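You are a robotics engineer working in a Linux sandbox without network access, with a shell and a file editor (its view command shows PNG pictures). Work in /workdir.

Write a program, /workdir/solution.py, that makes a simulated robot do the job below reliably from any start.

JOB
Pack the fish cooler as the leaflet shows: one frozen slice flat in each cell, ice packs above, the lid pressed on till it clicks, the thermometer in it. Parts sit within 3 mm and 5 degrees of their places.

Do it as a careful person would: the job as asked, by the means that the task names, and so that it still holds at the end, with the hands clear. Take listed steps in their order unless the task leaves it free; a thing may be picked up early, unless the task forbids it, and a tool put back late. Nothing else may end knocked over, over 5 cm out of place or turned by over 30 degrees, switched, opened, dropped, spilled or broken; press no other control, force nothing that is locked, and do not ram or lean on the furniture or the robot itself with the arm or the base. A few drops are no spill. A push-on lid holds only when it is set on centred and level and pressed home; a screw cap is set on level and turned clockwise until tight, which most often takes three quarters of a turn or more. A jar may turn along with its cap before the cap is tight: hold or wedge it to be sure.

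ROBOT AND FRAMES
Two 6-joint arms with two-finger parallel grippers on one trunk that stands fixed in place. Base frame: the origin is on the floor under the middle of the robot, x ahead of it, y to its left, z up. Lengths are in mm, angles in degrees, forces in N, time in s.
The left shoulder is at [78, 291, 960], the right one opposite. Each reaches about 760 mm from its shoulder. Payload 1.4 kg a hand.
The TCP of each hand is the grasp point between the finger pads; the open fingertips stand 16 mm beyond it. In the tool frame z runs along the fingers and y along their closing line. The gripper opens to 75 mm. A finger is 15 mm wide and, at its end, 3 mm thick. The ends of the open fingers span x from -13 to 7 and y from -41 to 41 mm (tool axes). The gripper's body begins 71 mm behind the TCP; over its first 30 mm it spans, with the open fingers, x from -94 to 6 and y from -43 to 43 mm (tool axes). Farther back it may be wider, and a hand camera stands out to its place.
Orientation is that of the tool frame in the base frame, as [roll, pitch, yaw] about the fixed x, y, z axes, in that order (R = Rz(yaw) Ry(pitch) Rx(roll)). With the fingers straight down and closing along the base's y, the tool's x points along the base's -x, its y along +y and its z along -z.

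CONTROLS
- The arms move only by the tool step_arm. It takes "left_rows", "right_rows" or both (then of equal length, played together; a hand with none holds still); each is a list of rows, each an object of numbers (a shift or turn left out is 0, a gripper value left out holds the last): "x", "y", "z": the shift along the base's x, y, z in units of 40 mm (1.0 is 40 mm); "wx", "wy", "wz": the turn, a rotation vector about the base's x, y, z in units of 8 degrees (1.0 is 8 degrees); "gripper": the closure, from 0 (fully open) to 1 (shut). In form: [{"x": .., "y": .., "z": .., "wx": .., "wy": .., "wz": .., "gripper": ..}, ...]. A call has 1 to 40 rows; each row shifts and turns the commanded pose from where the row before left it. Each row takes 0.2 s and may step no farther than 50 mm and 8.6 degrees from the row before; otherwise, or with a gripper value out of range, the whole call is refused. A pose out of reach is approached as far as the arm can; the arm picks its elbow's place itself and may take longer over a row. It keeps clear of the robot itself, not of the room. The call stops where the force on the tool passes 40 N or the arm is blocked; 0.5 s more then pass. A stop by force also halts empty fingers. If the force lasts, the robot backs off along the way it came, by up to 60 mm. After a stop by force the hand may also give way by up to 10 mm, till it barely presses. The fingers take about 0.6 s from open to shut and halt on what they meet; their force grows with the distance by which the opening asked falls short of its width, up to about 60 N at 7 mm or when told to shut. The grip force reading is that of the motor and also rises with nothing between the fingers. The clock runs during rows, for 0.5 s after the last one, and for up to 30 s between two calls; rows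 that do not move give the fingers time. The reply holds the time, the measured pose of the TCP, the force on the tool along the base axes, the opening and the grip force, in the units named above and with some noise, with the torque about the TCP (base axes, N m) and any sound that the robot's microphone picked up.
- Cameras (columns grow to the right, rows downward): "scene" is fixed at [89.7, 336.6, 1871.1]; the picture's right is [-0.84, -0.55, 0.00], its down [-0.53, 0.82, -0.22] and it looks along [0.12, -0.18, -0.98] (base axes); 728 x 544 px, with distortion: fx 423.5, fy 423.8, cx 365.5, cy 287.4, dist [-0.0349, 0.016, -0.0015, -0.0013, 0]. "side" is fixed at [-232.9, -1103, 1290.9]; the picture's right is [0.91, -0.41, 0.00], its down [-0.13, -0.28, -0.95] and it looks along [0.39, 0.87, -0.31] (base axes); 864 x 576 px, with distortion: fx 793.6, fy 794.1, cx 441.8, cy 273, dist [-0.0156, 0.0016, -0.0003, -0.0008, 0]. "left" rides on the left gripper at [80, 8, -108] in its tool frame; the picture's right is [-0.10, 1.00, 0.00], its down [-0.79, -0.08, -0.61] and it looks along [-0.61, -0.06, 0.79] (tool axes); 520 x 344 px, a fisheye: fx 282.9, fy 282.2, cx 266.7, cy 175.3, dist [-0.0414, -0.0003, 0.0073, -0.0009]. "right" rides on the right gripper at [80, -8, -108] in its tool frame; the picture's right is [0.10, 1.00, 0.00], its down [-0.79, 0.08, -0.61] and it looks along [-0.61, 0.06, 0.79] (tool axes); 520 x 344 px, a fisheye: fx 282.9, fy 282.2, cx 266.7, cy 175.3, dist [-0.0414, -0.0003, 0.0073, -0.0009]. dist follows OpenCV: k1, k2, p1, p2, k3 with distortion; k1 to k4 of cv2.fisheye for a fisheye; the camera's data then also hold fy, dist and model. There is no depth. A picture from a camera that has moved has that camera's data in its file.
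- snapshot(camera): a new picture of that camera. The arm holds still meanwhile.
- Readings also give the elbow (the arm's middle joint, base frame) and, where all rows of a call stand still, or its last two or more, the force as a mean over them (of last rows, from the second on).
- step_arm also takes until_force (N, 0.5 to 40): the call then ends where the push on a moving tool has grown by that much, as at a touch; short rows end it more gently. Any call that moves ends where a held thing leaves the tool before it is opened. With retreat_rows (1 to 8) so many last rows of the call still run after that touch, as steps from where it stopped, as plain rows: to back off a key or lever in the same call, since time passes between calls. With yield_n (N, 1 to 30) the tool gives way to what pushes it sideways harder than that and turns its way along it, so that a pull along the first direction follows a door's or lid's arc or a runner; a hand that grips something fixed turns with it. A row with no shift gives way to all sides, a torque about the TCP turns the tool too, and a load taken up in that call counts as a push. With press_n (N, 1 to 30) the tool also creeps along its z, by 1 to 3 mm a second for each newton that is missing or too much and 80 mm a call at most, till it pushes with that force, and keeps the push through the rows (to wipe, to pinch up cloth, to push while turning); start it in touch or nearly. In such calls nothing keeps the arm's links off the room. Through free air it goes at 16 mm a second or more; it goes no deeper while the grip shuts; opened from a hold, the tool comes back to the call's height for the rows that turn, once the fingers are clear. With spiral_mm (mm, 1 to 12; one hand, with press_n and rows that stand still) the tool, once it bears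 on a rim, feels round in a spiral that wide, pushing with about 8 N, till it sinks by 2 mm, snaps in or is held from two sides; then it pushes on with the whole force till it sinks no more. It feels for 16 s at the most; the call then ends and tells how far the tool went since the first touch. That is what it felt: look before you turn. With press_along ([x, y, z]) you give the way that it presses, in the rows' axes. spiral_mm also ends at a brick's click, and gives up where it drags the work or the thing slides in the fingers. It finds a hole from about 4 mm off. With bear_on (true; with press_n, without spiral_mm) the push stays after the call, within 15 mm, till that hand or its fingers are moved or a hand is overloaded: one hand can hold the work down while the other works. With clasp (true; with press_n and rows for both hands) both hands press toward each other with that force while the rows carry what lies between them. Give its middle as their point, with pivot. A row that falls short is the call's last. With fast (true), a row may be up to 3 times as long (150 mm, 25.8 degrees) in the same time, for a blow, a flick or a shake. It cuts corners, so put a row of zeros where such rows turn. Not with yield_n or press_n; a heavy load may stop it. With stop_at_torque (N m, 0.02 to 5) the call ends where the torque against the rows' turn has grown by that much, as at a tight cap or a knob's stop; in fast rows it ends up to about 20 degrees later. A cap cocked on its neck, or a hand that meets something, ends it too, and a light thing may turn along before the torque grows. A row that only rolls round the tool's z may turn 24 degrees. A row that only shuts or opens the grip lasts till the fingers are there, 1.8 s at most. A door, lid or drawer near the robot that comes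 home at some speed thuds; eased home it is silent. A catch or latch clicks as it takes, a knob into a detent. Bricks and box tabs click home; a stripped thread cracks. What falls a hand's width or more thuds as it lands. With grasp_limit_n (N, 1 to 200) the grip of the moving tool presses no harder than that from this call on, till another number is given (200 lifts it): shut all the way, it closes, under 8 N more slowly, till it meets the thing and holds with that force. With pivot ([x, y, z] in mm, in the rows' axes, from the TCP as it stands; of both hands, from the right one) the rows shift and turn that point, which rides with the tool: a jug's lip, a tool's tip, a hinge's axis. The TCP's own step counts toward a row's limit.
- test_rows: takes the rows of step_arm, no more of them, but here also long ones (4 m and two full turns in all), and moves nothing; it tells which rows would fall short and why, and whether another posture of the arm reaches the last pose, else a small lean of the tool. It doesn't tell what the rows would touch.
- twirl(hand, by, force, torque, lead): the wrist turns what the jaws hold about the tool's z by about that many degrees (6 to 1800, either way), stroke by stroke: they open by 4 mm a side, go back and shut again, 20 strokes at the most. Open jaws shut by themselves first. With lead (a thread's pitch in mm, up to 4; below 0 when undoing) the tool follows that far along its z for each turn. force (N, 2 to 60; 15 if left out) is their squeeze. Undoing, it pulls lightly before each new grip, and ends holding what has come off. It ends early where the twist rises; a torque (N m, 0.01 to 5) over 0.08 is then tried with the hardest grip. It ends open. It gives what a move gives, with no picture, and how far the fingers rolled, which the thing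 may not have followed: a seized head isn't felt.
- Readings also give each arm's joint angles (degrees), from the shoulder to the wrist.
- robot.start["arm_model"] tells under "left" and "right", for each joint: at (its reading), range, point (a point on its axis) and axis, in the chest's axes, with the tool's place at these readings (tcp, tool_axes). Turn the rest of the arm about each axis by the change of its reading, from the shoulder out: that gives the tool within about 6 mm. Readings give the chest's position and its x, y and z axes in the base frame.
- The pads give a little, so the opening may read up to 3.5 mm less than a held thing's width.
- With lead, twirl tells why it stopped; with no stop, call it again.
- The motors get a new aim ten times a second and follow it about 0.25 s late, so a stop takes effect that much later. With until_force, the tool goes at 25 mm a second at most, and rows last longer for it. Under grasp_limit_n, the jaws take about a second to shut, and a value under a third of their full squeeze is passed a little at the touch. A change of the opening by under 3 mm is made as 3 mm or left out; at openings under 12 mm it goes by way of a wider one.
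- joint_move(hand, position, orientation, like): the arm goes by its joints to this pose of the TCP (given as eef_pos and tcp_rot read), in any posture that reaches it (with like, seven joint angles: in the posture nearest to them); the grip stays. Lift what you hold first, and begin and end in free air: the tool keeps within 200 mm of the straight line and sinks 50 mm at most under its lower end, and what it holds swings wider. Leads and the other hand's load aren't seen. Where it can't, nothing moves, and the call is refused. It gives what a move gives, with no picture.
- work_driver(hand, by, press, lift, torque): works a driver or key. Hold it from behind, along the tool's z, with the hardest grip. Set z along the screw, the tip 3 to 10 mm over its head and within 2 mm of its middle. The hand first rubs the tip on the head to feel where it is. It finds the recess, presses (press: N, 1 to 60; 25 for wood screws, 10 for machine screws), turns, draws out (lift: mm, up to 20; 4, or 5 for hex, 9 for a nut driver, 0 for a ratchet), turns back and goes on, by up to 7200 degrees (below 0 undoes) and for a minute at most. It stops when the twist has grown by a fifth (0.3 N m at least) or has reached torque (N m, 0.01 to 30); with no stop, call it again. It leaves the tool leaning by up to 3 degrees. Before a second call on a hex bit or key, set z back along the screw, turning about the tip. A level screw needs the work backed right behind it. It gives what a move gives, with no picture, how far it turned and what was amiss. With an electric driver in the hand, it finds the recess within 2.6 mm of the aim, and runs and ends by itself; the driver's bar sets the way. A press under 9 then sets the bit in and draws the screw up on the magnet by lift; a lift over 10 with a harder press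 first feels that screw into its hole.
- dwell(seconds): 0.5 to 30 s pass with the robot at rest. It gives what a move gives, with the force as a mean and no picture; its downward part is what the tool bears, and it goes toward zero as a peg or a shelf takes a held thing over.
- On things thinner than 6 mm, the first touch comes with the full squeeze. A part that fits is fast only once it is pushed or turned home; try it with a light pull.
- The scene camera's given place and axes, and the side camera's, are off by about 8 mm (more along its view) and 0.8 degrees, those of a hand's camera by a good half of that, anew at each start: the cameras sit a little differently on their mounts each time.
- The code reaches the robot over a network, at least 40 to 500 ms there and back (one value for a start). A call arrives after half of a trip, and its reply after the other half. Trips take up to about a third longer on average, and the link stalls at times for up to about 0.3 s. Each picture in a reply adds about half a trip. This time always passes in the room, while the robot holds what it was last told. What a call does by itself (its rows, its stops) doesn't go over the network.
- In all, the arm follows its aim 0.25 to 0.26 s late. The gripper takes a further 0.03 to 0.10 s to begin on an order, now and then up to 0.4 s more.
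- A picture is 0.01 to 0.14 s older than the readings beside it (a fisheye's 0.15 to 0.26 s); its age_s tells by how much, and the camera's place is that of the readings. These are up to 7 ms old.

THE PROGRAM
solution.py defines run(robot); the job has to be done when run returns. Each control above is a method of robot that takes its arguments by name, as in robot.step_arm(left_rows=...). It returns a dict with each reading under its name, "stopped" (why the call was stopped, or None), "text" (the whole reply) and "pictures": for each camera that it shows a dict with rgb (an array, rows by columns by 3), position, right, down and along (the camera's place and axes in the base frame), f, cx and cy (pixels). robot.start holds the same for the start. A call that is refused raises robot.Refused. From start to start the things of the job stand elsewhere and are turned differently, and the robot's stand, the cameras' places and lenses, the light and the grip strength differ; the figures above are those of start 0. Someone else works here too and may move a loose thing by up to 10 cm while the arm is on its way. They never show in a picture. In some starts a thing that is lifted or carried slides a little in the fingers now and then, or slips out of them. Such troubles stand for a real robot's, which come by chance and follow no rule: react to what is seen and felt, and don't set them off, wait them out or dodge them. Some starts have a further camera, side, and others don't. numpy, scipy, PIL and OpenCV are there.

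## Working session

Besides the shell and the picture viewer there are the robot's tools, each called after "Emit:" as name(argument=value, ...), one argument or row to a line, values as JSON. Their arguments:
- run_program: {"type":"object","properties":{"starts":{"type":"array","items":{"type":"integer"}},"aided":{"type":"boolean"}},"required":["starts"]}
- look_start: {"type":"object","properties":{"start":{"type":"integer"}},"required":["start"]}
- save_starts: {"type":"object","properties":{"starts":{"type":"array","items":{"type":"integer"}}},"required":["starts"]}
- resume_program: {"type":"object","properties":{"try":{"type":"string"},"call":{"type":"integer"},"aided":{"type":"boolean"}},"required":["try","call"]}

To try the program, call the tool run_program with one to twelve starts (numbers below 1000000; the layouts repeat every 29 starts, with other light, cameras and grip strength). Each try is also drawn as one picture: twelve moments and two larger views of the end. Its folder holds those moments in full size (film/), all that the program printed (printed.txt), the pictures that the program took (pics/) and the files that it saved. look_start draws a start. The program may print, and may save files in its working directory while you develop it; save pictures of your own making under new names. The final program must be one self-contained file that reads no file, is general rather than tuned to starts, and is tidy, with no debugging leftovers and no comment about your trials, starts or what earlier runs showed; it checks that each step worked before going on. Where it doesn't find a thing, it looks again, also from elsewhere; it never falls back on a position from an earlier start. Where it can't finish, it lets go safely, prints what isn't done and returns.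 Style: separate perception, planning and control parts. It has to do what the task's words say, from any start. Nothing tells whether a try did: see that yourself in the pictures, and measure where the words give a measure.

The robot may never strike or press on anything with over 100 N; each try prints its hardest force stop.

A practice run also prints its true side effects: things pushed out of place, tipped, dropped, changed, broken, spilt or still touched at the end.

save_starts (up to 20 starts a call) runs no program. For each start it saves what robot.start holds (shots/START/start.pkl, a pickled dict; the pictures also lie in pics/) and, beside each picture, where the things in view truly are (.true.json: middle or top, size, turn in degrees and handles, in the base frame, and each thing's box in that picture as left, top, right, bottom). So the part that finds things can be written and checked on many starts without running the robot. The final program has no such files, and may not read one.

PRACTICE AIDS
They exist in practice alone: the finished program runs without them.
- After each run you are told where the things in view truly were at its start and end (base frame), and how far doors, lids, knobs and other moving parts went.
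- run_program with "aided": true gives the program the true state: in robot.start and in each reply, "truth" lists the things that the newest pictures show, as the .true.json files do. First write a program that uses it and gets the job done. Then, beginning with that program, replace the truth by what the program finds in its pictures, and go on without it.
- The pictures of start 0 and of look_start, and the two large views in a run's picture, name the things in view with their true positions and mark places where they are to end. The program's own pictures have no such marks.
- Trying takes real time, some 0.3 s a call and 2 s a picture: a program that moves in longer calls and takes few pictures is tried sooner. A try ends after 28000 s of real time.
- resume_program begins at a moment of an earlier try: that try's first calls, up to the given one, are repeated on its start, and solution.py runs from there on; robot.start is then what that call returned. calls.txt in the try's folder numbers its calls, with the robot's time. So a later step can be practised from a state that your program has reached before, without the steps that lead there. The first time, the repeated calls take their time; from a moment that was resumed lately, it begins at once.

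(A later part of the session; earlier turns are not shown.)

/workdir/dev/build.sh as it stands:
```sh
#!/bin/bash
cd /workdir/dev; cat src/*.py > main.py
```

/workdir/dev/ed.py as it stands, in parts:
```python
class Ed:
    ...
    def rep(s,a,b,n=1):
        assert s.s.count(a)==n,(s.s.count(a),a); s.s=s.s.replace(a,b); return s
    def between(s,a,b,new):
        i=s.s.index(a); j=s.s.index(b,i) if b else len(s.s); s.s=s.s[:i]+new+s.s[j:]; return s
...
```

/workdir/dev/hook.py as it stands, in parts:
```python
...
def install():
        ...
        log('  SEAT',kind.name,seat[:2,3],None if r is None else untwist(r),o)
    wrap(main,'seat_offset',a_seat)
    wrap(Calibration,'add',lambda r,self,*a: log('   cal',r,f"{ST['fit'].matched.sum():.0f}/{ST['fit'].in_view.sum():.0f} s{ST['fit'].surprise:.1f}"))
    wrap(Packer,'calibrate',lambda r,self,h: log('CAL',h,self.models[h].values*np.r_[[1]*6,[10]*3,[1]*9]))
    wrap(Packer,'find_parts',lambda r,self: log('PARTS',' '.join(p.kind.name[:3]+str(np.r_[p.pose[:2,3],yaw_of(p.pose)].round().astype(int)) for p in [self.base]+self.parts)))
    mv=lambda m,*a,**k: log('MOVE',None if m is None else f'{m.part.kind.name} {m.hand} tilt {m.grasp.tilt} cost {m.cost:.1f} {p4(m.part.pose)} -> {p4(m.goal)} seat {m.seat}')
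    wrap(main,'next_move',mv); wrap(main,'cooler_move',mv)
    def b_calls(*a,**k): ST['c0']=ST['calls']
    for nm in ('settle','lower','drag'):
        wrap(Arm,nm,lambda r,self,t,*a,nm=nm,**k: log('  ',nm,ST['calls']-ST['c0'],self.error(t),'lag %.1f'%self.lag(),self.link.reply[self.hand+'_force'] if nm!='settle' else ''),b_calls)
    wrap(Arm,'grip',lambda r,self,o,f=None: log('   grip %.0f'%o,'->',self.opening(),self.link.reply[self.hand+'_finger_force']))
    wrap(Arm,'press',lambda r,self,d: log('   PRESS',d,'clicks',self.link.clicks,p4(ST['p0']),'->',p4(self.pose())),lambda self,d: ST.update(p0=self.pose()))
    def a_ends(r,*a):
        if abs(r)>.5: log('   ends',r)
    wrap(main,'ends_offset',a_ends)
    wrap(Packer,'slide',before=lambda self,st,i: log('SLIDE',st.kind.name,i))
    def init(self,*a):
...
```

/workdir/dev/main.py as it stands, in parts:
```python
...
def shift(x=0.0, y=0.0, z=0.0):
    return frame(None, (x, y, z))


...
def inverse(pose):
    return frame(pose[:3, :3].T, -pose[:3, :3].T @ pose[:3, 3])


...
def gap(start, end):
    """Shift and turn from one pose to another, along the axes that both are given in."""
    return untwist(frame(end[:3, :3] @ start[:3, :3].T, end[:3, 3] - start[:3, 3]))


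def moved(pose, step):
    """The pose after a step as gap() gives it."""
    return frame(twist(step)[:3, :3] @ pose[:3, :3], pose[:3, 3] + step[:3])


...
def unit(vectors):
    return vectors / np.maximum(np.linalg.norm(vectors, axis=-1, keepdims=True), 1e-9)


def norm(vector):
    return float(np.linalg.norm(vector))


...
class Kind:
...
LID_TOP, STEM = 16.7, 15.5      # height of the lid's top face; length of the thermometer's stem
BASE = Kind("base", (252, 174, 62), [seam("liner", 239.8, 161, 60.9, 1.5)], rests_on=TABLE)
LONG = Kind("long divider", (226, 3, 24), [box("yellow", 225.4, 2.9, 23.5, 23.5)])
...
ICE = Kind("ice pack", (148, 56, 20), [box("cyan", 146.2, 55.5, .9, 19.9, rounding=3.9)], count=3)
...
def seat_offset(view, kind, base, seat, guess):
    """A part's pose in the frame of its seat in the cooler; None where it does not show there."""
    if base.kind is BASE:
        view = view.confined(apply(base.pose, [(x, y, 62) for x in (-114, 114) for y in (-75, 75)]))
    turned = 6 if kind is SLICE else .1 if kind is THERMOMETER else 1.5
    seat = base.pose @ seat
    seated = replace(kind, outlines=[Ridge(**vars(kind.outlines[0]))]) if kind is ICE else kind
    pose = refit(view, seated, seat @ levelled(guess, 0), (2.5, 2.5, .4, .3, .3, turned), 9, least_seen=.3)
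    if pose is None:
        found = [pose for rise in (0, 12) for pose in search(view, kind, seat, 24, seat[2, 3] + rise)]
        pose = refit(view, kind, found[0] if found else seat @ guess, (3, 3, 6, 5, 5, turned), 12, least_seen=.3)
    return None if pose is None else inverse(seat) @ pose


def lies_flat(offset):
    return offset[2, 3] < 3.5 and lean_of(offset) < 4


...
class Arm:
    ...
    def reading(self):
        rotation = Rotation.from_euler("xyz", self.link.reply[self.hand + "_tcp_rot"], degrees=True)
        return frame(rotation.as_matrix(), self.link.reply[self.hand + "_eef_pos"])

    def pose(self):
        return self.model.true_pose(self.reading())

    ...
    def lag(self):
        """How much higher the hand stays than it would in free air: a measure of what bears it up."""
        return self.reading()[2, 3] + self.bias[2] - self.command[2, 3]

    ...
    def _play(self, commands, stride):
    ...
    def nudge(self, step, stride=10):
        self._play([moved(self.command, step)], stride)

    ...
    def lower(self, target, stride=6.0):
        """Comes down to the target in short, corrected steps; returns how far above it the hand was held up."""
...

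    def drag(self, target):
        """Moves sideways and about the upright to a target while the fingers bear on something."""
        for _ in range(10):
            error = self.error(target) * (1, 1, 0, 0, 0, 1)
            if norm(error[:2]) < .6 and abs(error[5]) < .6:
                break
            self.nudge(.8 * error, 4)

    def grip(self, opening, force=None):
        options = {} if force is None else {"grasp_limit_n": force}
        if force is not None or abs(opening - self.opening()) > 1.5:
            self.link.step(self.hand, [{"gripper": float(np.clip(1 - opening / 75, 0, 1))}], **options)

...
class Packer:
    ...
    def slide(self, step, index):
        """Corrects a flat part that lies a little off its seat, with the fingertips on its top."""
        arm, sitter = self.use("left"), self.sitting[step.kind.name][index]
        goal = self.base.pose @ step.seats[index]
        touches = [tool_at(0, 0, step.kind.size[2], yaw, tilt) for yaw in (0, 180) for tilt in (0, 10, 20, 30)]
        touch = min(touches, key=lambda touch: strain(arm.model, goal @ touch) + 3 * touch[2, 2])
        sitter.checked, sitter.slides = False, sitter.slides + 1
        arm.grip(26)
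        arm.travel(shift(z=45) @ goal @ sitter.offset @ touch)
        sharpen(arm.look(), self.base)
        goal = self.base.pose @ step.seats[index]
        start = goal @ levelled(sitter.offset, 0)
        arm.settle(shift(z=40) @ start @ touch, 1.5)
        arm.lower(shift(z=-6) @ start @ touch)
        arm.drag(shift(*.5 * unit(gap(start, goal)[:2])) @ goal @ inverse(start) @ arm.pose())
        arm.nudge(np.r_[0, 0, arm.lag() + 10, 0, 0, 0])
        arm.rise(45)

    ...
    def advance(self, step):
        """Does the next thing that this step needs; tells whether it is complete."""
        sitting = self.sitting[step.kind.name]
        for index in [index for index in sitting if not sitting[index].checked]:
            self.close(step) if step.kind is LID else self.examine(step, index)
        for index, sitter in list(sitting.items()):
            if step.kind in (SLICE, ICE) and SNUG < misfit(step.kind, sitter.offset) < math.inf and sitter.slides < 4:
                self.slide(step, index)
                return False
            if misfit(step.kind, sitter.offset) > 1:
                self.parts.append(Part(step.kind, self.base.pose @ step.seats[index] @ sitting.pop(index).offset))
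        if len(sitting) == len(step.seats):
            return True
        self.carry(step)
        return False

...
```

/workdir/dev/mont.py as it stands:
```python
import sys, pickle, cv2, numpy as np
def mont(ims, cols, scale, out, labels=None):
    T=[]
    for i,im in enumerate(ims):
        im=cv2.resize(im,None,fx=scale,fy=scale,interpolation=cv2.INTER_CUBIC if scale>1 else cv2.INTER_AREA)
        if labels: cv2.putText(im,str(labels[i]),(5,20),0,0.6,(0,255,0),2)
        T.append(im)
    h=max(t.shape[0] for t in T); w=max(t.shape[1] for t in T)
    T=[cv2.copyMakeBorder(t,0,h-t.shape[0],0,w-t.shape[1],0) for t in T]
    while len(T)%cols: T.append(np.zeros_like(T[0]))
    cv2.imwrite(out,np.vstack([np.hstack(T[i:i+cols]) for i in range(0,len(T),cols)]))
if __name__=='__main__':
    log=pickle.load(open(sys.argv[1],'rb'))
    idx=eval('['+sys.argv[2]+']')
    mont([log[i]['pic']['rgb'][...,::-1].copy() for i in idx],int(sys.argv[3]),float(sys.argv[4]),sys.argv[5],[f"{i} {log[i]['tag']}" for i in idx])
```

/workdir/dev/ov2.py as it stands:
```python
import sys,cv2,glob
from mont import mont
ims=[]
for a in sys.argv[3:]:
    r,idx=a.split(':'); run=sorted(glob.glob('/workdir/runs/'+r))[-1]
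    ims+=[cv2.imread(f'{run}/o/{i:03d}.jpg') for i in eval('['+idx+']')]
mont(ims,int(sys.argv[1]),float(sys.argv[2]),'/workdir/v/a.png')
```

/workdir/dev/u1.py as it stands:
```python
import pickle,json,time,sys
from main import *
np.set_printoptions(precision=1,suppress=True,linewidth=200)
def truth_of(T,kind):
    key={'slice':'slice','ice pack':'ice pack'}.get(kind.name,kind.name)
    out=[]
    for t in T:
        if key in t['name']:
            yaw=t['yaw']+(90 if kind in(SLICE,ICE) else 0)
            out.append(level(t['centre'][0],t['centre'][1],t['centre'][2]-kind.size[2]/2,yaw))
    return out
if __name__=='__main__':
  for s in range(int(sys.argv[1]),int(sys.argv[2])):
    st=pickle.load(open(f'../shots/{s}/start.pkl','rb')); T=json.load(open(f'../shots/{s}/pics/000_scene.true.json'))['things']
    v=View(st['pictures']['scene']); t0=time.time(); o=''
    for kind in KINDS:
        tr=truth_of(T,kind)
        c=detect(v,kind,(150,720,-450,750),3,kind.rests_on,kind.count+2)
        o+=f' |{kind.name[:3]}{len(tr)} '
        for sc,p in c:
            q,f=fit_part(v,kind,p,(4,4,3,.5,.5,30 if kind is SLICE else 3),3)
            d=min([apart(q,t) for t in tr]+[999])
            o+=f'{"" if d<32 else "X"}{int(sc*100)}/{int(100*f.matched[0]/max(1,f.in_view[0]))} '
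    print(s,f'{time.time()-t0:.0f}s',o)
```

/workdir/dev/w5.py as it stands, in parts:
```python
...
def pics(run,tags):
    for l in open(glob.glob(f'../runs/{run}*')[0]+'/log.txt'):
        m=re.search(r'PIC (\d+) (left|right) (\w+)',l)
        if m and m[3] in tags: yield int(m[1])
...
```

```bash
cd /workdir/dev && cat w4.py | head -30; sed -i "s#glob.glob(f'../runs/{run}\*')\[0\]#sorted(glob.glob(f'../runs/{run}*'))[0]#" w4.py w5.py; grep -n "glob" w4.py w5.py x*.py ov2.py | head -20;  python3 w5.py sli 018_start1 | cut -c1-200
```

```text
import sys,glob,pickle
from u1 import *
K={k.name:k for k in KINDS}
def rawview(run,i):
    d=pickle.load(open(glob.glob(f'../runs/{run}*')[0]+f'/raw/{i:03d}.pkl','rb')); m=d['model']
    tool=m.true_pose(stated_pose(d['pic'])@inverse(m.stated_mount)); v=View(d['pic'],tool@m.mount()); v.cover_hand(m.mount(),d['reply'][m.hand+'_grip_width'])
    return d,m,tool,v
if __name__=='__main__':
  run=sys.argv[1]
  for i in eval(sys.argv[2]):
    try: d,m,tool,v=rawview(run,i)
    except (AttributeError,FileNotFoundError): continue
    if not d['load']: continue
    k=K[d['load'][0]]; hp=held_pose(v,k,tool,tool@d["load"][1])
    if hp is None: print(i,'none'); continue
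    hp=inverse(tool)@hp; v.cover(apply(inverse(m.mount())@hp,k.corners(1)))
    B=Part(BASE,d['base']); sharpen(v,B); sharpen(v,B)
    e=inverse(B.pose)@tool@hp; tb=truth_of(d['truth'],BASE); tp=truth_of(d['truth'],k)
    if not tb or not tp: print(i,'no truth'); continue
    tb=aligned(tb[0],B.pose); t=min((inverse(tb)@t for t in tp),key=lambda t:norm(t[:3,3]-e[:3,3]))
    print(i,k.name,'est',e[:3,3],'truth',t[:3,3],'err',e[:3,3]-t[:3,3],'yaw %.1f'%yaw_of(inverse(aligned(t,e))@e),'lean %.1f %.1f'%(lean_of(e),lean_of(B.pose)),'bz %.1f'%B.pose[2,3])
w4.py:1:import sys,glob,pickle
w4.py:5:    d=pickle.load(open(sorted(glob.glob(f'../runs/{run}*'))[0]+f'/raw/{i:03d}.pkl','rb')); m=d['model']
w5.py:11:    for l in open(sorted(glob.glob(f'../runs/{run}*'))[0]+'/log.txt'):
x5.py:8:        L=open(glob.glob(f'../runs/{run}*')[0]+'/log.txt').read().split(f'PIC {i} ')[1].split('PIC')[0]
x9.py:6:        txt=open(glob.glob(f'../runs/{run}*')[0]+'/log.txt').read()
ov2.py:1:import sys,cv2,glob
ov2.py:5:    r,idx=a.split(':'); run=sorted(glob.glob('/workdir/runs/'+r))[-1]
_start1 43 sli h117 tilt  9 err [ 0.1  1.6 -1.6] load 33/34 sc68 [ 0.4  0.2 -1.6 -0.1  2.1  0.2] base True 116/116 [ 1.6 -3.5  0.3]
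_start1 44 sli h 68 tilt  8 err [-0.   1.7 -2.3] load 32/34 sc67 [-0.2  0.1 -0.  -0.   0.6  0.1] base True 135/135 [-0.  -0.5  0.3]
_start1 48 sli h118 tilt  9 err [-0.9 -1.  -1.1] load 31/35 sc65 [-0.3  0.  -0.   0.  -0.3  0.2] base True 145/145 [-0.3  5.   0.9]
_start1 49 sli h 69 tilt  9 err [-0.4 -0.4 -1. ] load 29/35 sc63 [-0.1  0.1  0.3  0.1 -0.6  0.2] base True 124/124 [ 0.5 -0.5  0.5]
_start1 56 sli h118 tilt 10 err [ 0.3 -0.4  0.6] load 32/35 sc66 [-0.3  0.1  0.1 -0.   0.5 -0. ] base True 125/125 [ 3.  -1.7  0.4]
_start1 57 sli h 69 tilt 10 err [ 0.3 -1.2  1. ] load 33/35 sc67 [-0.2  0.   0.2 -0.   0.   0.1] base True 143/143 [ 0.7 -2.  -0.1]
_start1 64 sli h110 tilt 15 err [-0.7 -2.5 -2.6] load 34/37 sc70 [-0.   0.1 -0.6 -0.1  1.2 -0.1] base True 146/146 [-1.7  3.3 -0. ]
_start1 65 sli h 69 tilt 14 err [-0.5 -1.7 -2.2] load 35/37 sc71 [-0.1  0.1  0.  -0.1  0.4  0.1] base True 146/146 [ 0.8 -0.5 -0.1]
_start1 75 sli h126 tilt  0 err [0.1 1.8 1.6] load 34/36 sc68 [ 0.4  0.1  1.2 -0.1  0.5 -0. ] base True 141/141 [ 0.2 -0.1  0.2]
_start1 76 sli h 68 tilt  1 err [0.6 1.9 2. ] load 35/35 sc69 [-0.1  0.1  0.1  0.   0.1  0.1] base True 110/110 [ 1.9  0.2 -0.4]
_start1 80 sli h124 tilt  0 err [ 0.7  0.9 -2. ] load 28/35 sc61 [-0.1  0.   1.3  0.   0.4 -0.3] base True 142/142 [ 1.1 -1.9  0.6]
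_start1 81 sli h 69 tilt  0 err [ 0.2  0.9 -1.8] load 21/36 sc54 [-0.2  0.   0.8  0.  -0.7  0.1] base True 100/100 [ 2.  -1.5  0.3]
slice 6 rms [0.4 1.4 1.8]
```

```bash
cd /workdir/runs && for d in 0*_start*; do [ -f $d/log.txt ] && awk -v d=$d '/MOVE/{m=$0} /SETBACK/{print d, substr(m,1,60), "=>", substr($0,1,130)}' $d/log.txt; done | grep -v "^00" | cut -c1-220 | tail -60
```

```text
013_start0 [104/237s] MOVE lid left tilt 8 cost 0.2 (417.3 167.3 801.4  => [123/269s] SETBACK the cooler is not where it was
015_start0 [466/827s] MOVE slice left tilt 10 cost 1.8 (283.2 -137.0 74 => [475/847s] SETBACK the left hand was stopped (out of reach)
015_start0 [522/925s] MOVE ice pack left tilt 15 cost 0.2 (464.9 -37.0  => [558/981s] SETBACK the cooler is not under the hand
015_start0 [582/1018s] MOVE ice pack left tilt 38 cost 2.8 (472.6 -129. => [596/1044s] SETBACK the left hand was stopped (stopped in row 5 (left hand): the held thing left the tool; the commanded pose is n
015_start0 [582/1018s] MOVE ice pack left tilt 38 cost 2.8 (472.6 -129. => [597/1048s] SETBACK the ice pack has slipped out of the fingers
015_start0 [651/1144s] MOVE ice pack right tilt 22 cost 1.2 (480.3 -222 => [657/1157s] SETBACK the ice pack is not under the hand
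015_start0 [658/1161s] MOVE ice pack right tilt 30 cost 1.8 (479.3 -220 => [660/1163s] SETBACK the ice pack does not lie as expected
015_start0 [660/1163s] MOVE ice pack right tilt 38 cost 2.8 (447.6 -151 => [685/1204s] SETBACK the ice pack is held up above its place
015_start0 [660/1163s] MOVE ice pack right tilt 38 cost 2.8 (447.6 -151 => [698/1224s] SETBACK the ice pack is held up above its place
015_start1 [268/386s] MOVE slice left tilt 10 cost 1.2 (338.1 76.2 744. => [273/393s] SETBACK the slice is not under the hand
015_start1 [274/396s] MOVE slice left tilt 15 cost 1.3 (338.8 74.6 744. => [276/398s] SETBACK the slice does not lie as expected
015_start1 [478/659s] MOVE ice pack left tilt 15 cost 1.1 (468.4 66.4 7 => [519/709s] SETBACK the ice pack does not go down into its place
015_start1 [573/773s] MOVE ice pack left tilt 38 cost 5.3 (455.5 -118.3 => [599/806s] SETBACK the cooler is not under the hand
015_start1 [573/773s] MOVE ice pack left tilt 38 cost 5.3 (455.5 -118.3 => [611/817s] SETBACK the cooler is not under the hand
015_start1 [573/773s] MOVE ice pack left tilt 38 cost 5.3 (455.5 -118.3 => [623/829s] SETBACK the cooler is not under the hand
015_start1 [573/773s] MOVE ice pack left tilt 38 cost 5.3 (455.5 -118.3 => [635/840s] SETBACK the cooler is not under the hand
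015_start1 [648/858s] MOVE ice pack left tilt 38 cost 7.3 (453.0 -119.0 => [667/882s] SETBACK the cooler is not under the hand
015_start28 [189/349s] MOVE slice left tilt 0 cost 1.6 (201.5 -105.0 744 => [192/356s] SETBACK the slice is not where it was
015_start28 [242/440s] MOVE slice left tilt -8 cost 2.6 (202.3 -105.4 74 => [245/446s] SETBACK the slice is not where it was
015_start28 [251/464s] MOVE slice left tilt 4 cost 3.3 (202.4 -104.7 744 => [253/471s] SETBACK the slice is not where it was
015_start28 [259/490s] MOVE slice left tilt 0 cost 1.6 (201.9 -105.0 744 => [261/497s] SETBACK the slice is not where it was
015_start28 [267/516s] MOVE slice left tilt -8 cost 2.6 (202.1 -104.7 74 => [269/523s] SETBACK the slice is not where it was
015_start28 [275/541s] MOVE slice left tilt 0 cost 3.6 (201.8 -105.4 744 => [277/549s] SETBACK the slice is not where it was
015_start28 [283/568s] MOVE slice left tilt -8 cost 4.6 (201.9 -105.4 74 => [285/575s] SETBACK the slice is not where it was
015_start28 [291/593s] MOVE slice left tilt 0 cost 5.6 (202.1 -105.3 744 => [293/600s] SETBACK the slice is not where it was
015_start5 [217/332s] MOVE slice left tilt 24 cost 1.6 (390.6 -67.1 744 => [237/356s] SETBACK the cooler is not under the hand
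015_start5 [266/389s] MOVE slice right tilt 28 cost 2.0 (474.0 -253.0 7 => [298/430s] SETBACK the cooler is not under the hand
015_start5 [266/389s] MOVE slice right tilt 28 cost 2.0 (474.0 -253.0 7 => [322/455s] SETBACK the slice is not seen in the fingers
015_start5 [266/389s] MOVE slice right tilt 28 cost 2.0 (474.0 -253.0 7 => [324/458s] SETBACK the slice is not seen in the fingers
015_start5 [266/389s] MOVE slice right tilt 28 cost 2.0 (474.0 -253.0 7 => [326/459s] SETBACK the slice is not seen in the fingers
015_start5 [266/389s] MOVE slice right tilt 28 cost 2.0 (474.0 -253.0 7 => [328/463s] SETBACK the slice is not seen in the fingers
015_start5 [339/476s] MOVE slice right tilt 28 cost 2.0 (390.7 -160.3 7 => [369/510s] SETBACK the cooler is not under the hand
015_start5 [339/476s] MOVE slice right tilt 28 cost 2.0 (390.7 -160.3 7 => [385/527s] SETBACK the cooler is not under the hand
017_start0 [328/608s] MOVE slice left tilt 4 cost 3.0 (259.2 -147.6 744 => [342/634s] SETBACK the left hand was stopped (stopped in row 4 (left hand): the held thing left the tool; the commanded pose is no
017_start0 [591/1065s] MOVE ice pack right tilt 30 cost 1.8 (480.1 -221 => [639/1144s] SETBACK the ice pack does not go down into its place
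017_start0 [719/1276s] MOVE thermometer left tilt 0 cost 0.8 (255.7 373 => [755/1334s] SETBACK the thermometer does not go down into its place
017_start0 [719/1276s] MOVE thermometer left tilt 0 cost 0.8 (255.7 373 => [775/1363s] SETBACK the thermometer does not go down into its place
017_start0 [719/1276s] MOVE thermometer left tilt 0 cost 0.8 (255.7 373 => [799/1399s] SETBACK the thermometer does not go down into its place
017_start0 [719/1276s] MOVE thermometer left tilt 0 cost 0.8 (255.7 373 => [819/1428s] SETBACK the thermometer does not go down into its place
017_start0 [831/1448s] MOVE thermometer left tilt 8 cost 1.3 (257.2 371 => [862/1501s] SETBACK the thermometer does not go down into its place
017_start0 [831/1448s] MOVE thermometer left tilt 8 cost 1.3 (257.2 371 => [880/1527s] SETBACK the thermometer does not go down into its place
017_start1 [722/969s] MOVE lid left tilt 8 cost 1.1 (462.2 572.0 744.0  => [737/993s] SETBACK the left hand was stopped (far off its course)
017_start1 [722/969s] MOVE lid left tilt 8 cost 1.1 (462.2 572.0 744.0  => [739/996s] SETBACK the left hand was stopped (stopped in row 3 (left hand): the held thing left the tool; the commanded pose is no
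017_start1 [773/1065s] MOVE None => [773/1065s] SETBACK there is no lid within reach
017_start1 [804/1129s] MOVE None => [804/1129s] SETBACK there is no lid within reach
017_start1 [835/1191s] MOVE None => [835/1191s] SETBACK there is no lid within reach
017_start1 [866/1252s] MOVE None => [866/1252s] SETBACK there is no lid within reach
017_start1 [897/1314s] MOVE None => [897/1314s] SETBACK there is no lid within reach
017_start1 [928/1374s] MOVE None => [928/1374s] SETBACK there is no lid within reach
017_start28 [374/628s] MOVE slice left tilt 10 cost 0.7 (282.7 -127.5 74 => [381/645s] SETBACK the slice is not under the hand
017_start28 [382/648s] MOVE slice left tilt 10 cost 2.8 (280.1 -127.9 74 => [384/650s] SETBACK the slice does not lie as expected
017_start5 [160/264s] MOVE cross divider left tilt 16 cost 2.5 (388.5 4 => [207/323s] SETBACK the cross divider does not go down into its place
017_start5 [581/808s] MOVE slice left tilt 20 cost 1.9 (392.3 -78.5 744 => [587/821s] SETBACK the slice is not under the hand
017_start5 [588/824s] MOVE slice left tilt 24 cost 2.4 (389.6 -82.3 746 => [590/825s] SETBACK the slice does not lie as expected
018_start0 [331/620s] MOVE slice right tilt 20 cost 1.0 (350.6 -232.4 7 => [346/651s] SETBACK the right hand was stopped (stopped in row 9 (right hand): the held thing left the tool; the commanded pose is 
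018_start16 [188/289s] MOVE slice left tilt 10 cost 1.1 (385.4 87.1 744. => [194/298s] SETBACK the slice is not under the hand
018_start16 [195/300s] MOVE slice left tilt 15 cost 1.2 (385.9 85.3 744. => [197/302s] SETBACK the slice does not lie as expected
018_start16 [296/432s] MOVE slice left tilt 28 cost 2.9 (388.8 -119.2 74 => [314/455s] SETBACK the left hand was stopped (stopped in row 5 (left hand): the held thing left the tool; the commanded pose is no
018_start24 [929/1373s] MOVE lid left tilt 15 cost 1.7 (558.6 485.0 744. => [935/1384s] SETBACK the lid is not under the hand
018_start24 [935/1384s] MOVE lid left tilt 22 cost 2.6 (557.2 485.3 744. => [937/1387s] SETBACK the lid does not lie as expected
```

```bash
cd /workdir/dev && nproc && free -g | head -2 && python3 - <<'EOF'
from ed import *
with Ed(E) as e:
    e.between('    def drag(self, target):','    def grip(self, opening','''    def drag(self, change):
        """Sets the fingertips lightly on what lies just below them, moves it in its plane, and eases off."""
        slack = gap(self.reading(), self.command)
        for _ in range(10):
            if gap(self.reading(), self.command)[2] > slack[2] - 5:
                self.nudge(np.r_[0, 0, -2, 0, 0, 0])
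        target = change @ self.pose()
        for _ in range(24):
            error = self.error(target)
            there = norm(error[:2]) < .5
            if there and abs(error[5]) < .7:
                break
            self.nudge(np.r_[unit(error[:2]) * np.clip(norm(error[:2]), 0 if there else 1.2, 3), 0, 0, 0, .8 * error[5]])
        self._play([moved(self.reading(), slack)], 15)

''')
    e.rep('''        arm.lower(shift(z=-6) @ start @ touch)
        arm.drag(shift(*.5 * unit(gap(start, goal)[:2])) @ goal @ inverse(start) @ arm.pose())
        arm.nudge(np.r_[0, 0, arm.lag() + 10, 0, 0, 0])
''','''        arm.lower(shift(z=5) @ start @ touch, 8)
        arm.drag(shift(*.3 * unit(gap(start, goal)[:2])) @ goal @ inverse(start))
        arm.nudge(np.r_[0, 0, 8, 0, 0, 0], 4)
''')
    e.rep("and sitter.slides < 4:","and sitter.slides < 5:")
with Ed(B) as e:
    e.rep('''    return None if pose is None else inverse(seat) @ pose
''','''    if pose is None:
        return None
    offset = inverse(seat) @ pose
    if kind is ICE and lies_flat(offset):
        offset[0, 3] = np.clip(offset[0, 3], -ICE_PLAY, ICE_PLAY)
    return offset
''')
    e.rep('''BASE = Kind("base"''','''ICE_PLAY = 1.0                  # how far the cooler's walls let an ice pack lie off its place, lengthwise
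BASE = Kind("base"''')
EOF
cat ed.py; sed -i "s/for nm in ('settle','lower','drag'):/wrap(Arm,'drag',lambda r,self,c: log('   drag',ST['calls']-ST['c0'],'want',gap(ST['p0'],c@ST['p0'])[[0,1,5]],'got',gap(ST['p0'],self.pose())[[0,1,2,5]]),lambda self,c: ST.update(c0=ST['calls'],p0=self.pose()))\n    for nm in ('settle','lower'):/" hook.py; ./build.sh; grep -n "def drag" -A18 main.py
```

```text
2
               total        used        free      shared  buff/cache   available
Mem:               3           0           3           0           0           3
class Ed:
    def __init__(s,p): s.p=p; s.s=open(p).read()
    def rep(s,a,b,n=1):
        assert s.s.count(a)==n,(s.s.count(a),a); s.s=s.s.replace(a,b); return s
    def between(s,a,b,new):
        i=s.s.index(a); j=s.s.index(b,i) if b else len(s.s); s.s=s.s[:i]+new+s.s[j:]; return s
    def __enter__(s): return s
    def __exit__(s,t,*a):
        if t is None: open(s.p,'w').write(s.s)
A,B,C,D,E='src/a_head.py','src/b_perc.py','src/c_kin.py','src/d_plan.py','src/e_ctrl.py'
1272:    def drag(self, change):
1273-        """Sets the fingertips lightly on what lies just below them, moves it in its plane, and eases off."""
1274-        slack = gap(self.reading(), self.command)
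1275-        for _ in range(10):
1276-            if gap(self.reading(), self.command)[2] > slack[2] - 5:
1277-                self.nudge(np.r_[0, 0, -2, 0, 0, 0])
1278-        target = change @ self.pose()
1279-        for _ in range(24):
1280-            error = self.error(target)
1281-            there = norm(error[:2]) < .5
1282-            if there and abs(error[5]) < .7:
1283-                break
1284-            self.nudge(np.r_[unit(error[:2]) * np.clip(norm(error[:2]), 0 if there else 1.2, 3), 0, 0, 0, .8 * error[5]])
1285-        self._play([moved(self.reading(), slack)], 15)
1286-
1287-    def grip(self, opening, force=None):
1288-        options = {} if force is None else {"grasp_limit_n": force}
1289-        if force is not None or abs(opening - self.opening()) > 1.5:
1290-            self.link.step(self.hand, [{"gripper": float(np.clip(1 - opening / 75, 0, 1))}], **options)
```

```bash
df -h /workdir | tail -1; du -sh /workdir/runs
```

```text
/dev/vda        252G  4.7G   77G   6% /
2.8G	/workdir/runs
```

Emit:
run_program(
  starts=[13,21,6,18,26,9,2,3],
  aided=true,
)

```text
start 13: the program ran to its end; ended at 710 s after 293 calls; force stops 0; side effects: none; picture: runs/019_start13/film.png
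truly, at the start (base frame, mm): blue cooler base middle [476.0, 66.0, 771.0], turned -94.0 degrees; long divider middle [361.0, 411.0, 756.0], turned -91.0 degrees; cross divider middle [322.0, 457.0, 765.0], turned -91.0 degrees; cross divider middle [282.0, 458.0, 765.0], turned -91.0 degrees; frozen fish slice middle [311.0, -139.0, 753.0], turned -84.0 degrees; frozen fish slice middle [307.0, -231.0, 753.0], turned -98.0 degrees; frozen fish slice middle [304.0, -323.0, 753.0], turned -89.0 degrees; frozen fish slice middle [393.0, -142.0, 753.0], turned -101.0 degrees; frozen fish slice middle [381.0, -245.0, 753.0], turned -9.0 degrees; frozen fish slice middle [387.0, -325.0, 753.0], turned 84.0 degrees; ice pack middle [524.0, -147.0, 754.0], turned -92.0 degrees; ice pack middle [520.0, -239.0, 754.0], turned -92.0 degrees; ice pack middle [517.0, -330.0, 754.0], turned -92.0 degrees; round thermometer middle [299.0, 322.0, 761.0], turned -91.0 degrees; white cooler lid middle [489.0, 408.0, 762.0], turned -91.0 degrees; left fish tray middle [421.0, 409.0, 752.0], turned -91.0 degrees
truly, at the end (base frame, mm): blue cooler base middle [476.0, 66.0, 771.0], turned -94.0 degrees; long divider middle [361.0, 411.0, 756.0], turned -91.0 degrees; cross divider middle [322.0, 457.0, 765.0], turned -91.0 degrees; cross divider middle [282.0, 458.0, 765.0], turned -91.0 degrees; frozen fish slice middle [311.0, -139.0, 753.0], turned -84.0 degrees; frozen fish slice middle [307.0, -231.0, 753.0], turned -98.0 degrees; frozen fish slice middle [304.0, -323.0, 753.0], turned -89.0 degrees; frozen fish slice middle [393.0, -142.0, 753.0], turned -101.0 degrees; frozen fish slice middle [381.0, -245.0, 753.0], turned -9.0 degrees; frozen fish slice middle [387.0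, -325.0, 753.0], turned 84.0 degrees; ice pack middle [524.0, -147.0, 754.0], turned -92.0 degrees; ice pack middle [520.0, -239.0, 754.0], turned -92.0 degrees; ice pack middle [517.0, -330.0, 754.0], turned -92.0 degrees; round thermometer middle [299.0, 322.0, 761.0], turned -91.0 degrees; white cooler lid middle [489.0, 408.0, 762.0], turned -91.0 degrees; right fish tray middle [433.0, -235.0, 745.0], turned -92.0 degrees
Setback: there is no long divider within reach.
Setback: there is no long divider within reach.
Setback: there is no long divider within reach.
Setback: there is no long divider within reach.
Setback: there is no long divider within reach.
Setback: there is no long divider within reach.
Setback: there is no long divider within reach.
ABORTED after too many setbacks

start 21: the program ran to its end; ended at 532 s after 348 calls; force stops 0; side effects: divider cross is still touched; picture: runs/019_start21/film.png
truly, at the start (base frame, mm): blue cooler base middle [569.0, 308.0, 771.0], turned -94.0 degrees; long divider middle [471.0, 606.0, 756.0], turned -88.0 degrees; cross divider middle [429.0, 649.0, 765.0], turned -88.0 degrees; cross divider middle [389.0, 648.0, 765.0], turned -88.0 degrees; frozen fish slice middle [402.0, 79.0, 753.0], turned -84.0 degrees; frozen fish slice middle [398.0, -13.0, 753.0], turned -98.0 degrees; frozen fish slice middle [395.0, -105.0, 753.0], turned -89.0 degrees; frozen fish slice middle [484.0, 76.0, 753.0], turned -101.0 degrees; frozen fish slice middle [481.0, -16.0, 753.0], turned -87.0 degrees; frozen fish slice middle [479.0, -107.0, 753.0], turned 84.0 degrees; ice pack middle [615.0, 72.0, 754.0], turned -92.0 degrees; ice pack middle [611.0, -20.0, 754.0], turned -92.0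 degrees; ice pack middle [608.0, -112.0, 754.0], turned -92.0 degrees; round thermometer middle [415.0, 513.0, 761.0], turned -88.0 degrees; white cooler lid middle [599.0, 611.0, 762.0], turned -88.0 degrees
truly, at the end (base frame, mm): blue cooler base middle [533.0, 308.0, 771.0], turned -94.0 degrees; long divider middle [533.0, 308.0, 764.0], turned -94.0 degrees; cross divider middle [535.0, 308.0, 869.0], turned -180.0 degrees; cross divider middle [530.0, 269.0, 773.0], turned 176.0 degrees; frozen fish slice middle [402.0, 79.0, 753.0], turned -84.0 degrees; frozen fish slice middle [398.0, -13.0, 753.0], turned -98.0 degrees; frozen fish slice middle [395.0, -105.0, 753.0], turned -89.0 degrees; frozen fish slice middle [484.0, 76.0, 753.0], turned -101.0 degrees; frozen fish slice middle [481.0, -16.0, 753.0], turned -87.0 degrees; frozen fish slice middle [479.0, -107.0, 753.0], turned 84.0 degrees; ice pack middle [615.0, 72.0, 754.0], turned -92.0 degrees; ice pack middle [611.0, -20.0, 754.0], turned -92.0 degrees; ice pack middle [608.0, -112.0, 754.0], turned -92.0 degrees; round thermometer middle [415.0, 513.0, 761.0], turned -88.0 degrees; white cooler lid middle [599.0, 611.0, 762.0], turned -88.0 degrees; fish cooler leaflet middle [820.0, 280.0, 873.0], turned -90.0 degrees
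Setback: the long divider does not go down into its place.
Setback: the long divider does not go down into its place.
Setback: the long divider does not go down into its place.
Setback: the long divider does not go down into its place.
Setback: the long divider does not lie as expected.
Setback: the cross divider's place is out of reach.
Setback: the cross divider's place is out of reach.
ABORTED after too many setbacks

start 6: the program ran to its end; ended at 229 s after 99 calls; force stops 0; side effects: none; picture: runs/019_start6/film.png
truly, at the start (base frame, mm): blue cooler base middle [580.0, 126.0, 771.0], turned -91.0 degrees; long divider middle [457.0, 417.0, 756.0], turned -90.0 degrees; cross divider middle [417.0, 462.0, 765.0], turned -90.0 degrees; cross divider middle [377.0, 462.0, 765.0], turned -90.0 degrees; frozen fish slice middle [413.0, -77.0, 753.0], turned -85.0 degrees; frozen fish slice middle [408.0, -169.0, 753.0], turned -99.0 degrees; frozen fish slice middle [403.0, -261.0, 753.0], turned -90.0 degrees; frozen fish slice middle [495.0, -81.0, 753.0], turned -102.0 degrees; frozen fish slice middle [491.0, -173.0, 753.0], turned -88.0 degrees; frozen fish slice middle [486.0, -265.0, 753.0], turned 83.0 degrees; ice pack middle [626.0, -88.0, 754.0], turned -93.0 degrees; ice pack middle [621.0, -180.0, 754.0], turned -93.0 degrees; ice pack middle [616.0, -272.0, 754.0], turned -93.0 degrees; round thermometer middle [397.0, 327.0, 761.0], turned -90.0 degrees; white cooler lid middle [585.0, 417.0, 762.0], turned -90.0 degrees; left fish tray middle [517.0, 417.0, 752.0], turned -90.0 degrees
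truly, at the end (base frame, mm): blue cooler base middle [525.0, 127.0, 771.0], turned -92.0 degrees; long divider middle [457.0, 417.0, 756.0], turned -90.0 degrees; cross divider middle [417.0, 462.0, 765.0], turned -90.0 degrees; cross divider middle [377.0, 462.0, 765.0], turned -90.0 degrees; frozen fish slice middle [413.0, -77.0, 753.0], turned -85.0 degrees; frozen fish slice middle [408.0, -169.0, 753.0], turned -99.0 degrees; frozen fish slice middle [403.0, -261.0, 753.0], turned -90.0 degrees; frozen fish slice middle [495.0, -81.0, 753.0], turned -102.0 degrees; frozen fish slice middle [491.0, -173.0, 753.0], turned -88.0 degrees; frozen fish slice middle [486.0, -265.0, 753.0], turned 83.0 degrees; ice pack middle [626.0, -88.0, 754.0], turned -93.0 degrees; ice pack middle [621.0, -180.0, 754.0], turned -93.0 degrees; ice pack middle [616.0, -272.0, 754.0], turned -93.0 degrees; round thermometer middle [397.0, 327.0, 761.0], turned -90.0 degrees; white cooler lid middle [585.0, 417.0, 762.0], turned -90.0 degrees; left fish tray middle [517.0, 417.0, 752.0], turned -90.0 degrees
Setback: the long divider does not lie as expected.
Setback: the long divider does not lie as expected.
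Setback: the long divider does not lie as expected.
Setback: the long divider does not lie as expected.
Setback: the long divider does not lie as expected.
Setback: the long divider does not lie as expected.
Setback: the fingers closed to 0.0 mm on the long divider.
ABORTED after too many setbacks

start 18: the program ran to its end; ended at 1512 s after 1176 calls; force stops 0; side effects: none; picture: runs/019_start18/film.png
truly, at the start (base frame, mm): blue cooler base middle [565.0, 230.0, 771.0], turned -90.0 degrees; long divider middle [471.0, 530.0, 756.0], turned -87.0 degrees; cross divider middle [429.0, 572.0, 765.0], turned -87.0 degrees; cross divider middle [389.0, 570.0, 765.0], turned -87.0 degrees; frozen fish slice middle [404.0, 16.0, 753.0], turned -82.0 degrees; frozen fish slice middle [404.0, -76.0, 753.0], turned -96.0 degrees; frozen fish slice middle [404.0, -168.0, 753.0], turned -87.0 degrees; frozen fish slice middle [487.0, 16.0, 753.0], turned -99.0 degrees; frozen fish slice middle [487.0, -76.0, 753.0], turned -85.0 degrees; frozen fish slice middle [488.0, -167.0, 753.0], turned 86.0 degrees; ice pack middle [617.0, 16.0, 754.0], turned -90.0 degrees; ice pack middle [617.0, -76.0, 754.0], turned -90.0 degrees; ice pack middle [617.0, -168.0, 754.0], turned -90.0 degrees; round thermometer middle [416.0, 436.0, 761.0], turned -87.0 degrees; white cooler lid middle [599.0, 537.0, 762.0], turned -87.0 degrees; left fish tray middle [531.0, 533.0, 752.0], turned -87.0 degrees
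truly, at the end (base frame, mm): blue cooler base middle [550.0, 235.0, 771.0], turned -89.0 degrees; long divider middle [550.0, 235.0, 764.0], turned -89.0 degrees; cross divider middle [550.0, 197.0, 773.0], turned -180.0 degrees; cross divider middle [549.0, 273.0, 773.0], turned -179.0 degrees; frozen fish slice middle [512.0, 157.0, 761.0], turned -90.0 degrees; frozen fish slice middle [511.0, 236.0, 761.0], turned -90.0 degrees; frozen fish slice middle [588.0, 237.0, 761.0], turned -89.0 degrees; frozen fish slice middle [511.0, 311.0, 761.0], turned -90.0 degrees; frozen fish slice middle [588.0, 160.0, 761.0], turned -90.0 degrees; frozen fish slice middle [588.0, 311.0, 761.0], turned 90.0 degrees; ice pack middle [550.0, 159.0, 786.0], turned -90.0 degrees; ice pack middle [550.0, 235.0, 786.0], turned -89.0 degrees; ice pack middle [550.0, 312.0, 786.0], turned -89.0 degrees; round thermometer middle [551.0, 236.0, 814.0], turned -89.0 degrees; white cooler lid middle [551.0, 235.0, 817.0], turned -89.0 degrees; left fish tray middle [531.0, 533.0, 752.0], turned -87.0 degrees
Setback: the left hand does not get to its place.
Setback: the lid does not click.
LEFT []

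start 26: the program ran to its end; ended at 1761 s after 1071 calls; force stops 0; side effects: none; picture: runs/019_start26/film.png
truly, at the start (base frame, mm): blue cooler base middle [576.0, 71.0, 771.0], turned -88.0 degrees; long divider middle [471.0, 376.0, 756.0], turned -86.0 degrees; cross divider middle [428.0, 418.0, 765.0], turned -86.0 degrees; cross divider middle [388.0, 416.0, 765.0], turned -86.0 degrees; frozen fish slice middle [406.0, -130.0, 753.0], turned -84.0 degrees; frozen fish slice middle [403.0, -222.0, 753.0], turned -98.0 degrees; frozen fish slice middle [400.0, -314.0, 753.0], turned -89.0 degrees; frozen fish slice middle [489.0, -133.0, 753.0], turned -101.0 degrees; frozen fish slice middle [486.0, -225.0, 753.0], turned -87.0 degrees; frozen fish slice middle [483.0, -316.0, 753.0], turned 84.0 degrees; ice pack middle [619.0, -137.0, 754.0], turned -92.0 degrees; ice pack middle [616.0, -229.0, 754.0], turned -92.0 degrees; ice pack middle [613.0, -321.0, 754.0], turned -92.0 degrees; round thermometer middle [417.0, 282.0, 761.0], turned -86.0 degrees; white cooler lid middle [599.0, 384.0, 762.0], turned -86.0 degrees; left fish tray middle [531.0, 380.0, 752.0], turned -86.0 degrees
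truly, at the end (base frame, mm): blue cooler base middle [494.0, 79.0, 771.0], turned -88.0 degrees; long divider middle [495.0, 79.0, 764.0], turned -87.0 degrees; cross divider middle [494.0, 118.0, 773.0], turned -177.0 degrees; cross divider middle [497.0, 39.0, 773.0], turned -178.0 degrees; frozen fish slice middle [537.0, 5.0, 761.0], turned -87.0 degrees; frozen fish slice middle [528.0, 155.0, 761.0], turned -88.0 degrees; frozen fish slice middle [461.0, 1.0, 761.0], turned -88.0 degrees; frozen fish slice middle [531.0, 80.0, 761.0], turned -88.0 degrees; frozen fish slice middle [458.0, 77.0, 761.0], turned -87.0 degrees; frozen fish slice middle [453.0, 153.0, 761.0], turned 92.0 degrees; ice pack middle [495.0, 80.0, 786.0], turned -88.0 degrees; ice pack middle [490.0, 156.0, 786.0], turned -87.0 degrees; ice pack middle [498.0, 2.0, 786.0], turned -88.0 degrees; round thermometer middle [495.0, 79.0, 814.0], turned -88.0 degrees; white cooler lid middle [495.0, 78.0, 817.0], turned -88.0 degrees; left fish tray middle [531.0, 380.0, 752.0], turned -86.0 degrees
Setback: the cross divider does not lie as expected.
Setback: the cross divider is not where it was.
Setback: the ice pack catches on the rim.
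LEFT []

start 9: the program ran to its end; ended at 293 s after 157 calls; force stops 0; side effects: none; picture: runs/019_start9/film.png
truly, at the start (base frame, mm): blue cooler base middle [435.0, 272.0, 771.0], turned -88.0 degrees; long divider middle [314.0, 584.0, 756.0], turned -92.0 degrees; cross divider middle [276.0, 631.0, 765.0], turned -92.0 degrees; cross divider middle [236.0, 632.0, 765.0], turned -92.0 degrees; frozen fish slice middle [262.0, 46.0, 753.0], turned -83.0 degrees; frozen fish slice middle [260.0, -46.0, 753.0], turned -97.0 degrees; frozen fish slice middle [249.0, -150.0, 753.0], turned 89.0 degrees; frozen fish slice middle [345.0, 44.0, 753.0], turned -100.0 degrees; frozen fish slice middle [343.0, -48.0, 753.0], turned -86.0 degrees; frozen fish slice middle [342.0, -139.0, 753.0], turned 85.0 degrees; ice pack middle [476.0, 41.0, 754.0], turned -91.0 degrees; ice pack middle [473.0, -51.0, 754.0], turned -91.0 degrees; ice pack middle [471.0, -143.0, 754.0], turned -91.0 degrees; round thermometer middle [250.0, 497.0, 761.0], turned -92.0 degrees; white cooler lid middle [442.0, 579.0, 762.0], turned -92.0 degrees; right fish tray middle [386.0, -49.0, 745.0], turned -91.0 degrees
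truly, at the end (base frame, mm): blue cooler base middle [435.0, 272.0, 771.0], turned -88.0 degrees; long divider middle [314.0, 584.0, 756.0], turned -92.0 degrees; cross divider middle [276.0, 631.0, 765.0], turned -92.0 degrees; cross divider middle [236.0, 632.0, 765.0], turned -92.0 degrees; frozen fish slice middle [262.0, 46.0, 753.0], turned -83.0 degrees; frozen fish slice middle [260.0, -46.0, 753.0], turned -97.0 degrees; frozen fish slice middle [249.0, -150.0, 753.0], turned 89.0 degrees; frozen fish slice middle [345.0, 44.0, 753.0], turned -100.0 degrees; frozen fish slice middle [343.0, -48.0, 753.0], turned -86.0 degrees; frozen fish slice middle [342.0, -139.0, 753.0], turned 85.0 degrees; ice pack middle [476.0, 41.0, 754.0], turned -91.0 degrees; ice pack middle [473.0, -51.0, 754.0], turned -91.0 degrees; ice pack middle [471.0, -143.0, 754.0], turned -91.0 degrees; round thermometer middle [250.0, 497.0, 761.0], turned -92.0 degrees; white cooler lid middle [442.0, 579.0, 762.0], turned -92.0 degrees; left fish tray middle [374.0, 582.0, 752.0], turned -92.0 degrees
Setback: the fingers closed to 0.0 mm on the long divider.
Setback: the fingers closed to 0.0 mm on the long divider.
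Setback: the fingers closed to 0.0 mm on the long divider.
Setback: the fingers closed to 0.0 mm on the long divider.
Setback: the fingers closed to 0.0 mm on the long divider.
Setback: the fingers closed to 0.0 mm on the long divider.
Setback: the fingers closed to 0.0 mm on the long divider.
ABORTED after too many setbacks

start 2: the program ran to its end; ended at 610 s after 293 calls; force stops 0; side effects: none; picture: runs/019_start2/film.png
truly, at the start (base frame, mm): blue cooler base middle [488.0, 119.0, 771.0], turned -79.0 degrees; long divider middle [370.0, 430.0, 756.0], turned -91.0 degrees; cross divider middle [331.0, 475.0, 765.0], turned -91.0 degrees; cross divider middle [291.0, 476.0, 765.0], turned -91.0 degrees; frozen fish slice middle [291.0, -98.0, 753.0], turned -81.0 degrees; frozen fish slice middle [292.0, -190.0, 753.0], turned -95.0 degrees; frozen fish slice middle [293.0, -282.0, 753.0], turned -86.0 degrees; frozen fish slice middle [374.0, -97.0, 753.0], turned -98.0 degrees; frozen fish slice middle [375.0, -189.0, 753.0], turned -84.0 degrees; frozen fish slice middle [376.0, -280.0, 753.0], turned 87.0 degrees; ice pack middle [504.0, -95.0, 754.0], turned -89.0 degrees; ice pack middle [505.0, -187.0, 754.0], turned -89.0 degrees; ice pack middle [506.0, -279.0, 754.0], turned -89.0 degrees; round thermometer middle [308.0, 341.0, 761.0], turned -91.0 degrees; white cooler lid middle [498.0, 427.0, 762.0], turned -91.0 degrees; right fish tray middle [418.0, -188.0, 745.0], turned -89.0 degrees
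truly, at the end (base frame, mm): blue cooler base middle [488.0, 119.0, 771.0], turned -79.0 degrees; long divider middle [370.0, 430.0, 756.0], turned -91.0 degrees; cross divider middle [331.0, 475.0, 765.0], turned -91.0 degrees; cross divider middle [291.0, 476.0, 765.0], turned -91.0 degrees; frozen fish slice middle [291.0, -98.0, 753.0], turned -81.0 degrees; frozen fish slice middle [292.0, -190.0, 753.0], turned -95.0 degrees; frozen fish slice middle [293.0, -282.0, 753.0], turned -86.0 degrees; frozen fish slice middle [374.0, -97.0, 753.0], turned -98.0 degrees; frozen fish slice middle [375.0, -189.0, 753.0], turned -84.0 degrees; frozen fish slice middle [376.0, -280.0, 753.0], turned 87.0 degrees; ice pack middle [504.0, -95.0, 754.0], turned -89.0 degrees; ice pack middle [505.0, -187.0, 754.0], turned -89.0 degrees; ice pack middle [506.0, -279.0, 754.0], turned -89.0 degrees; round thermometer middle [308.0, 341.0, 761.0], turned -91.0 degrees; white cooler lid middle [498.0, 427.0, 762.0], turned -91.0 degrees; right fish tray middle [418.0, -188.0, 745.0], turned -89.0 degrees
Setback: there is no long divider within reach.
Setback: there is no long divider within reach.
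Setback: there is no long divider within reach.
Setback: there is no long divider within reach.
Setback: there is no long divider within reach.
Setback: there is no long divider within reach.
Setback: there is no long divider within reach.
ABORTED after too many setbacks

start 3: the program ran to its end; ended at 1398 s after 972 calls; force stops 0; side effects: none; picture: runs/019_start3/film.png
truly, at the start (base frame, mm): blue cooler base middle [525.0, 175.0, 771.0], turned -96.0 degrees; long divider middle [413.0, 478.0, 756.0], turned -91.0 degrees; cross divider middle [374.0, 524.0, 765.0], turned -91.0 degrees; cross divider middle [334.0, 525.0, 765.0], turned -91.0 degrees; frozen fish slice middle [351.0, -60.0, 753.0], turned -79.0 degrees; frozen fish slice middle [357.0, -151.0, 753.0], turned -93.0 degrees; frozen fish slice middle [362.0, -243.0, 753.0], turned -84.0 degrees; frozen fish slice middle [434.0, -55.0, 753.0], turned -96.0 degrees; frozen fish slice middle [439.0, -147.0, 753.0], turned -82.0 degrees; frozen fish slice middle [446.0, -238.0, 753.0], turned 89.0 degrees; ice pack middle [564.0, -47.0, 754.0], turned -87.0 degrees; ice pack middle [570.0, -139.0, 754.0], turned -87.0 degrees; ice pack middle [575.0, -230.0, 754.0], turned -87.0 degrees; round thermometer middle [351.0, 390.0, 761.0], turned -91.0 degrees; white cooler lid middle [541.0, 475.0, 762.0], turned -91.0 degrees; right fish tray middle [483.0, -144.0, 745.0], turned -87.0 degrees
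truly, at the end (base frame, mm): blue cooler base middle [527.0, 176.0, 771.0], turned -96.0 degrees; long divider middle [527.0, 176.0, 764.0], turned -96.0 degrees; cross divider middle [524.0, 138.0, 773.0], turned 174.0 degrees; cross divider middle [532.0, 214.0, 773.0], turned 174.0 degrees; frozen fish slice middle [480.0, 103.0, 761.0], turned -96.0 degrees; frozen fish slice middle [563.0, 172.0, 761.0], turned -96.0 degrees; frozen fish slice middle [572.0, 246.0, 761.0], turned -96.0 degrees; frozen fish slice middle [558.0, 96.0, 761.0], turned -96.0 degrees; frozen fish slice middle [489.0, 181.0, 761.0], turned -96.0 degrees; frozen fish slice middle [497.0, 255.0, 761.0], turned 84.0 degrees; ice pack middle [521.0, 99.0, 786.0], turned -96.0 degrees; ice pack middle [528.0, 175.0, 786.0], turned -96.0 degrees; ice pack middle [536.0, 251.0, 786.0], turned -96.0 degrees; round thermometer middle [527.0, 175.0, 813.0], turned -95.0 degrees; white cooler lid middle [527.0, 176.0, 816.0], turned -96.0 degrees; left fish tray middle [473.0, 477.0, 752.0], turned -91.0 degrees
Setback: the cross divider does not lie as expected.
Setback: the thermometer does not go down into its place.
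LEFT []
```

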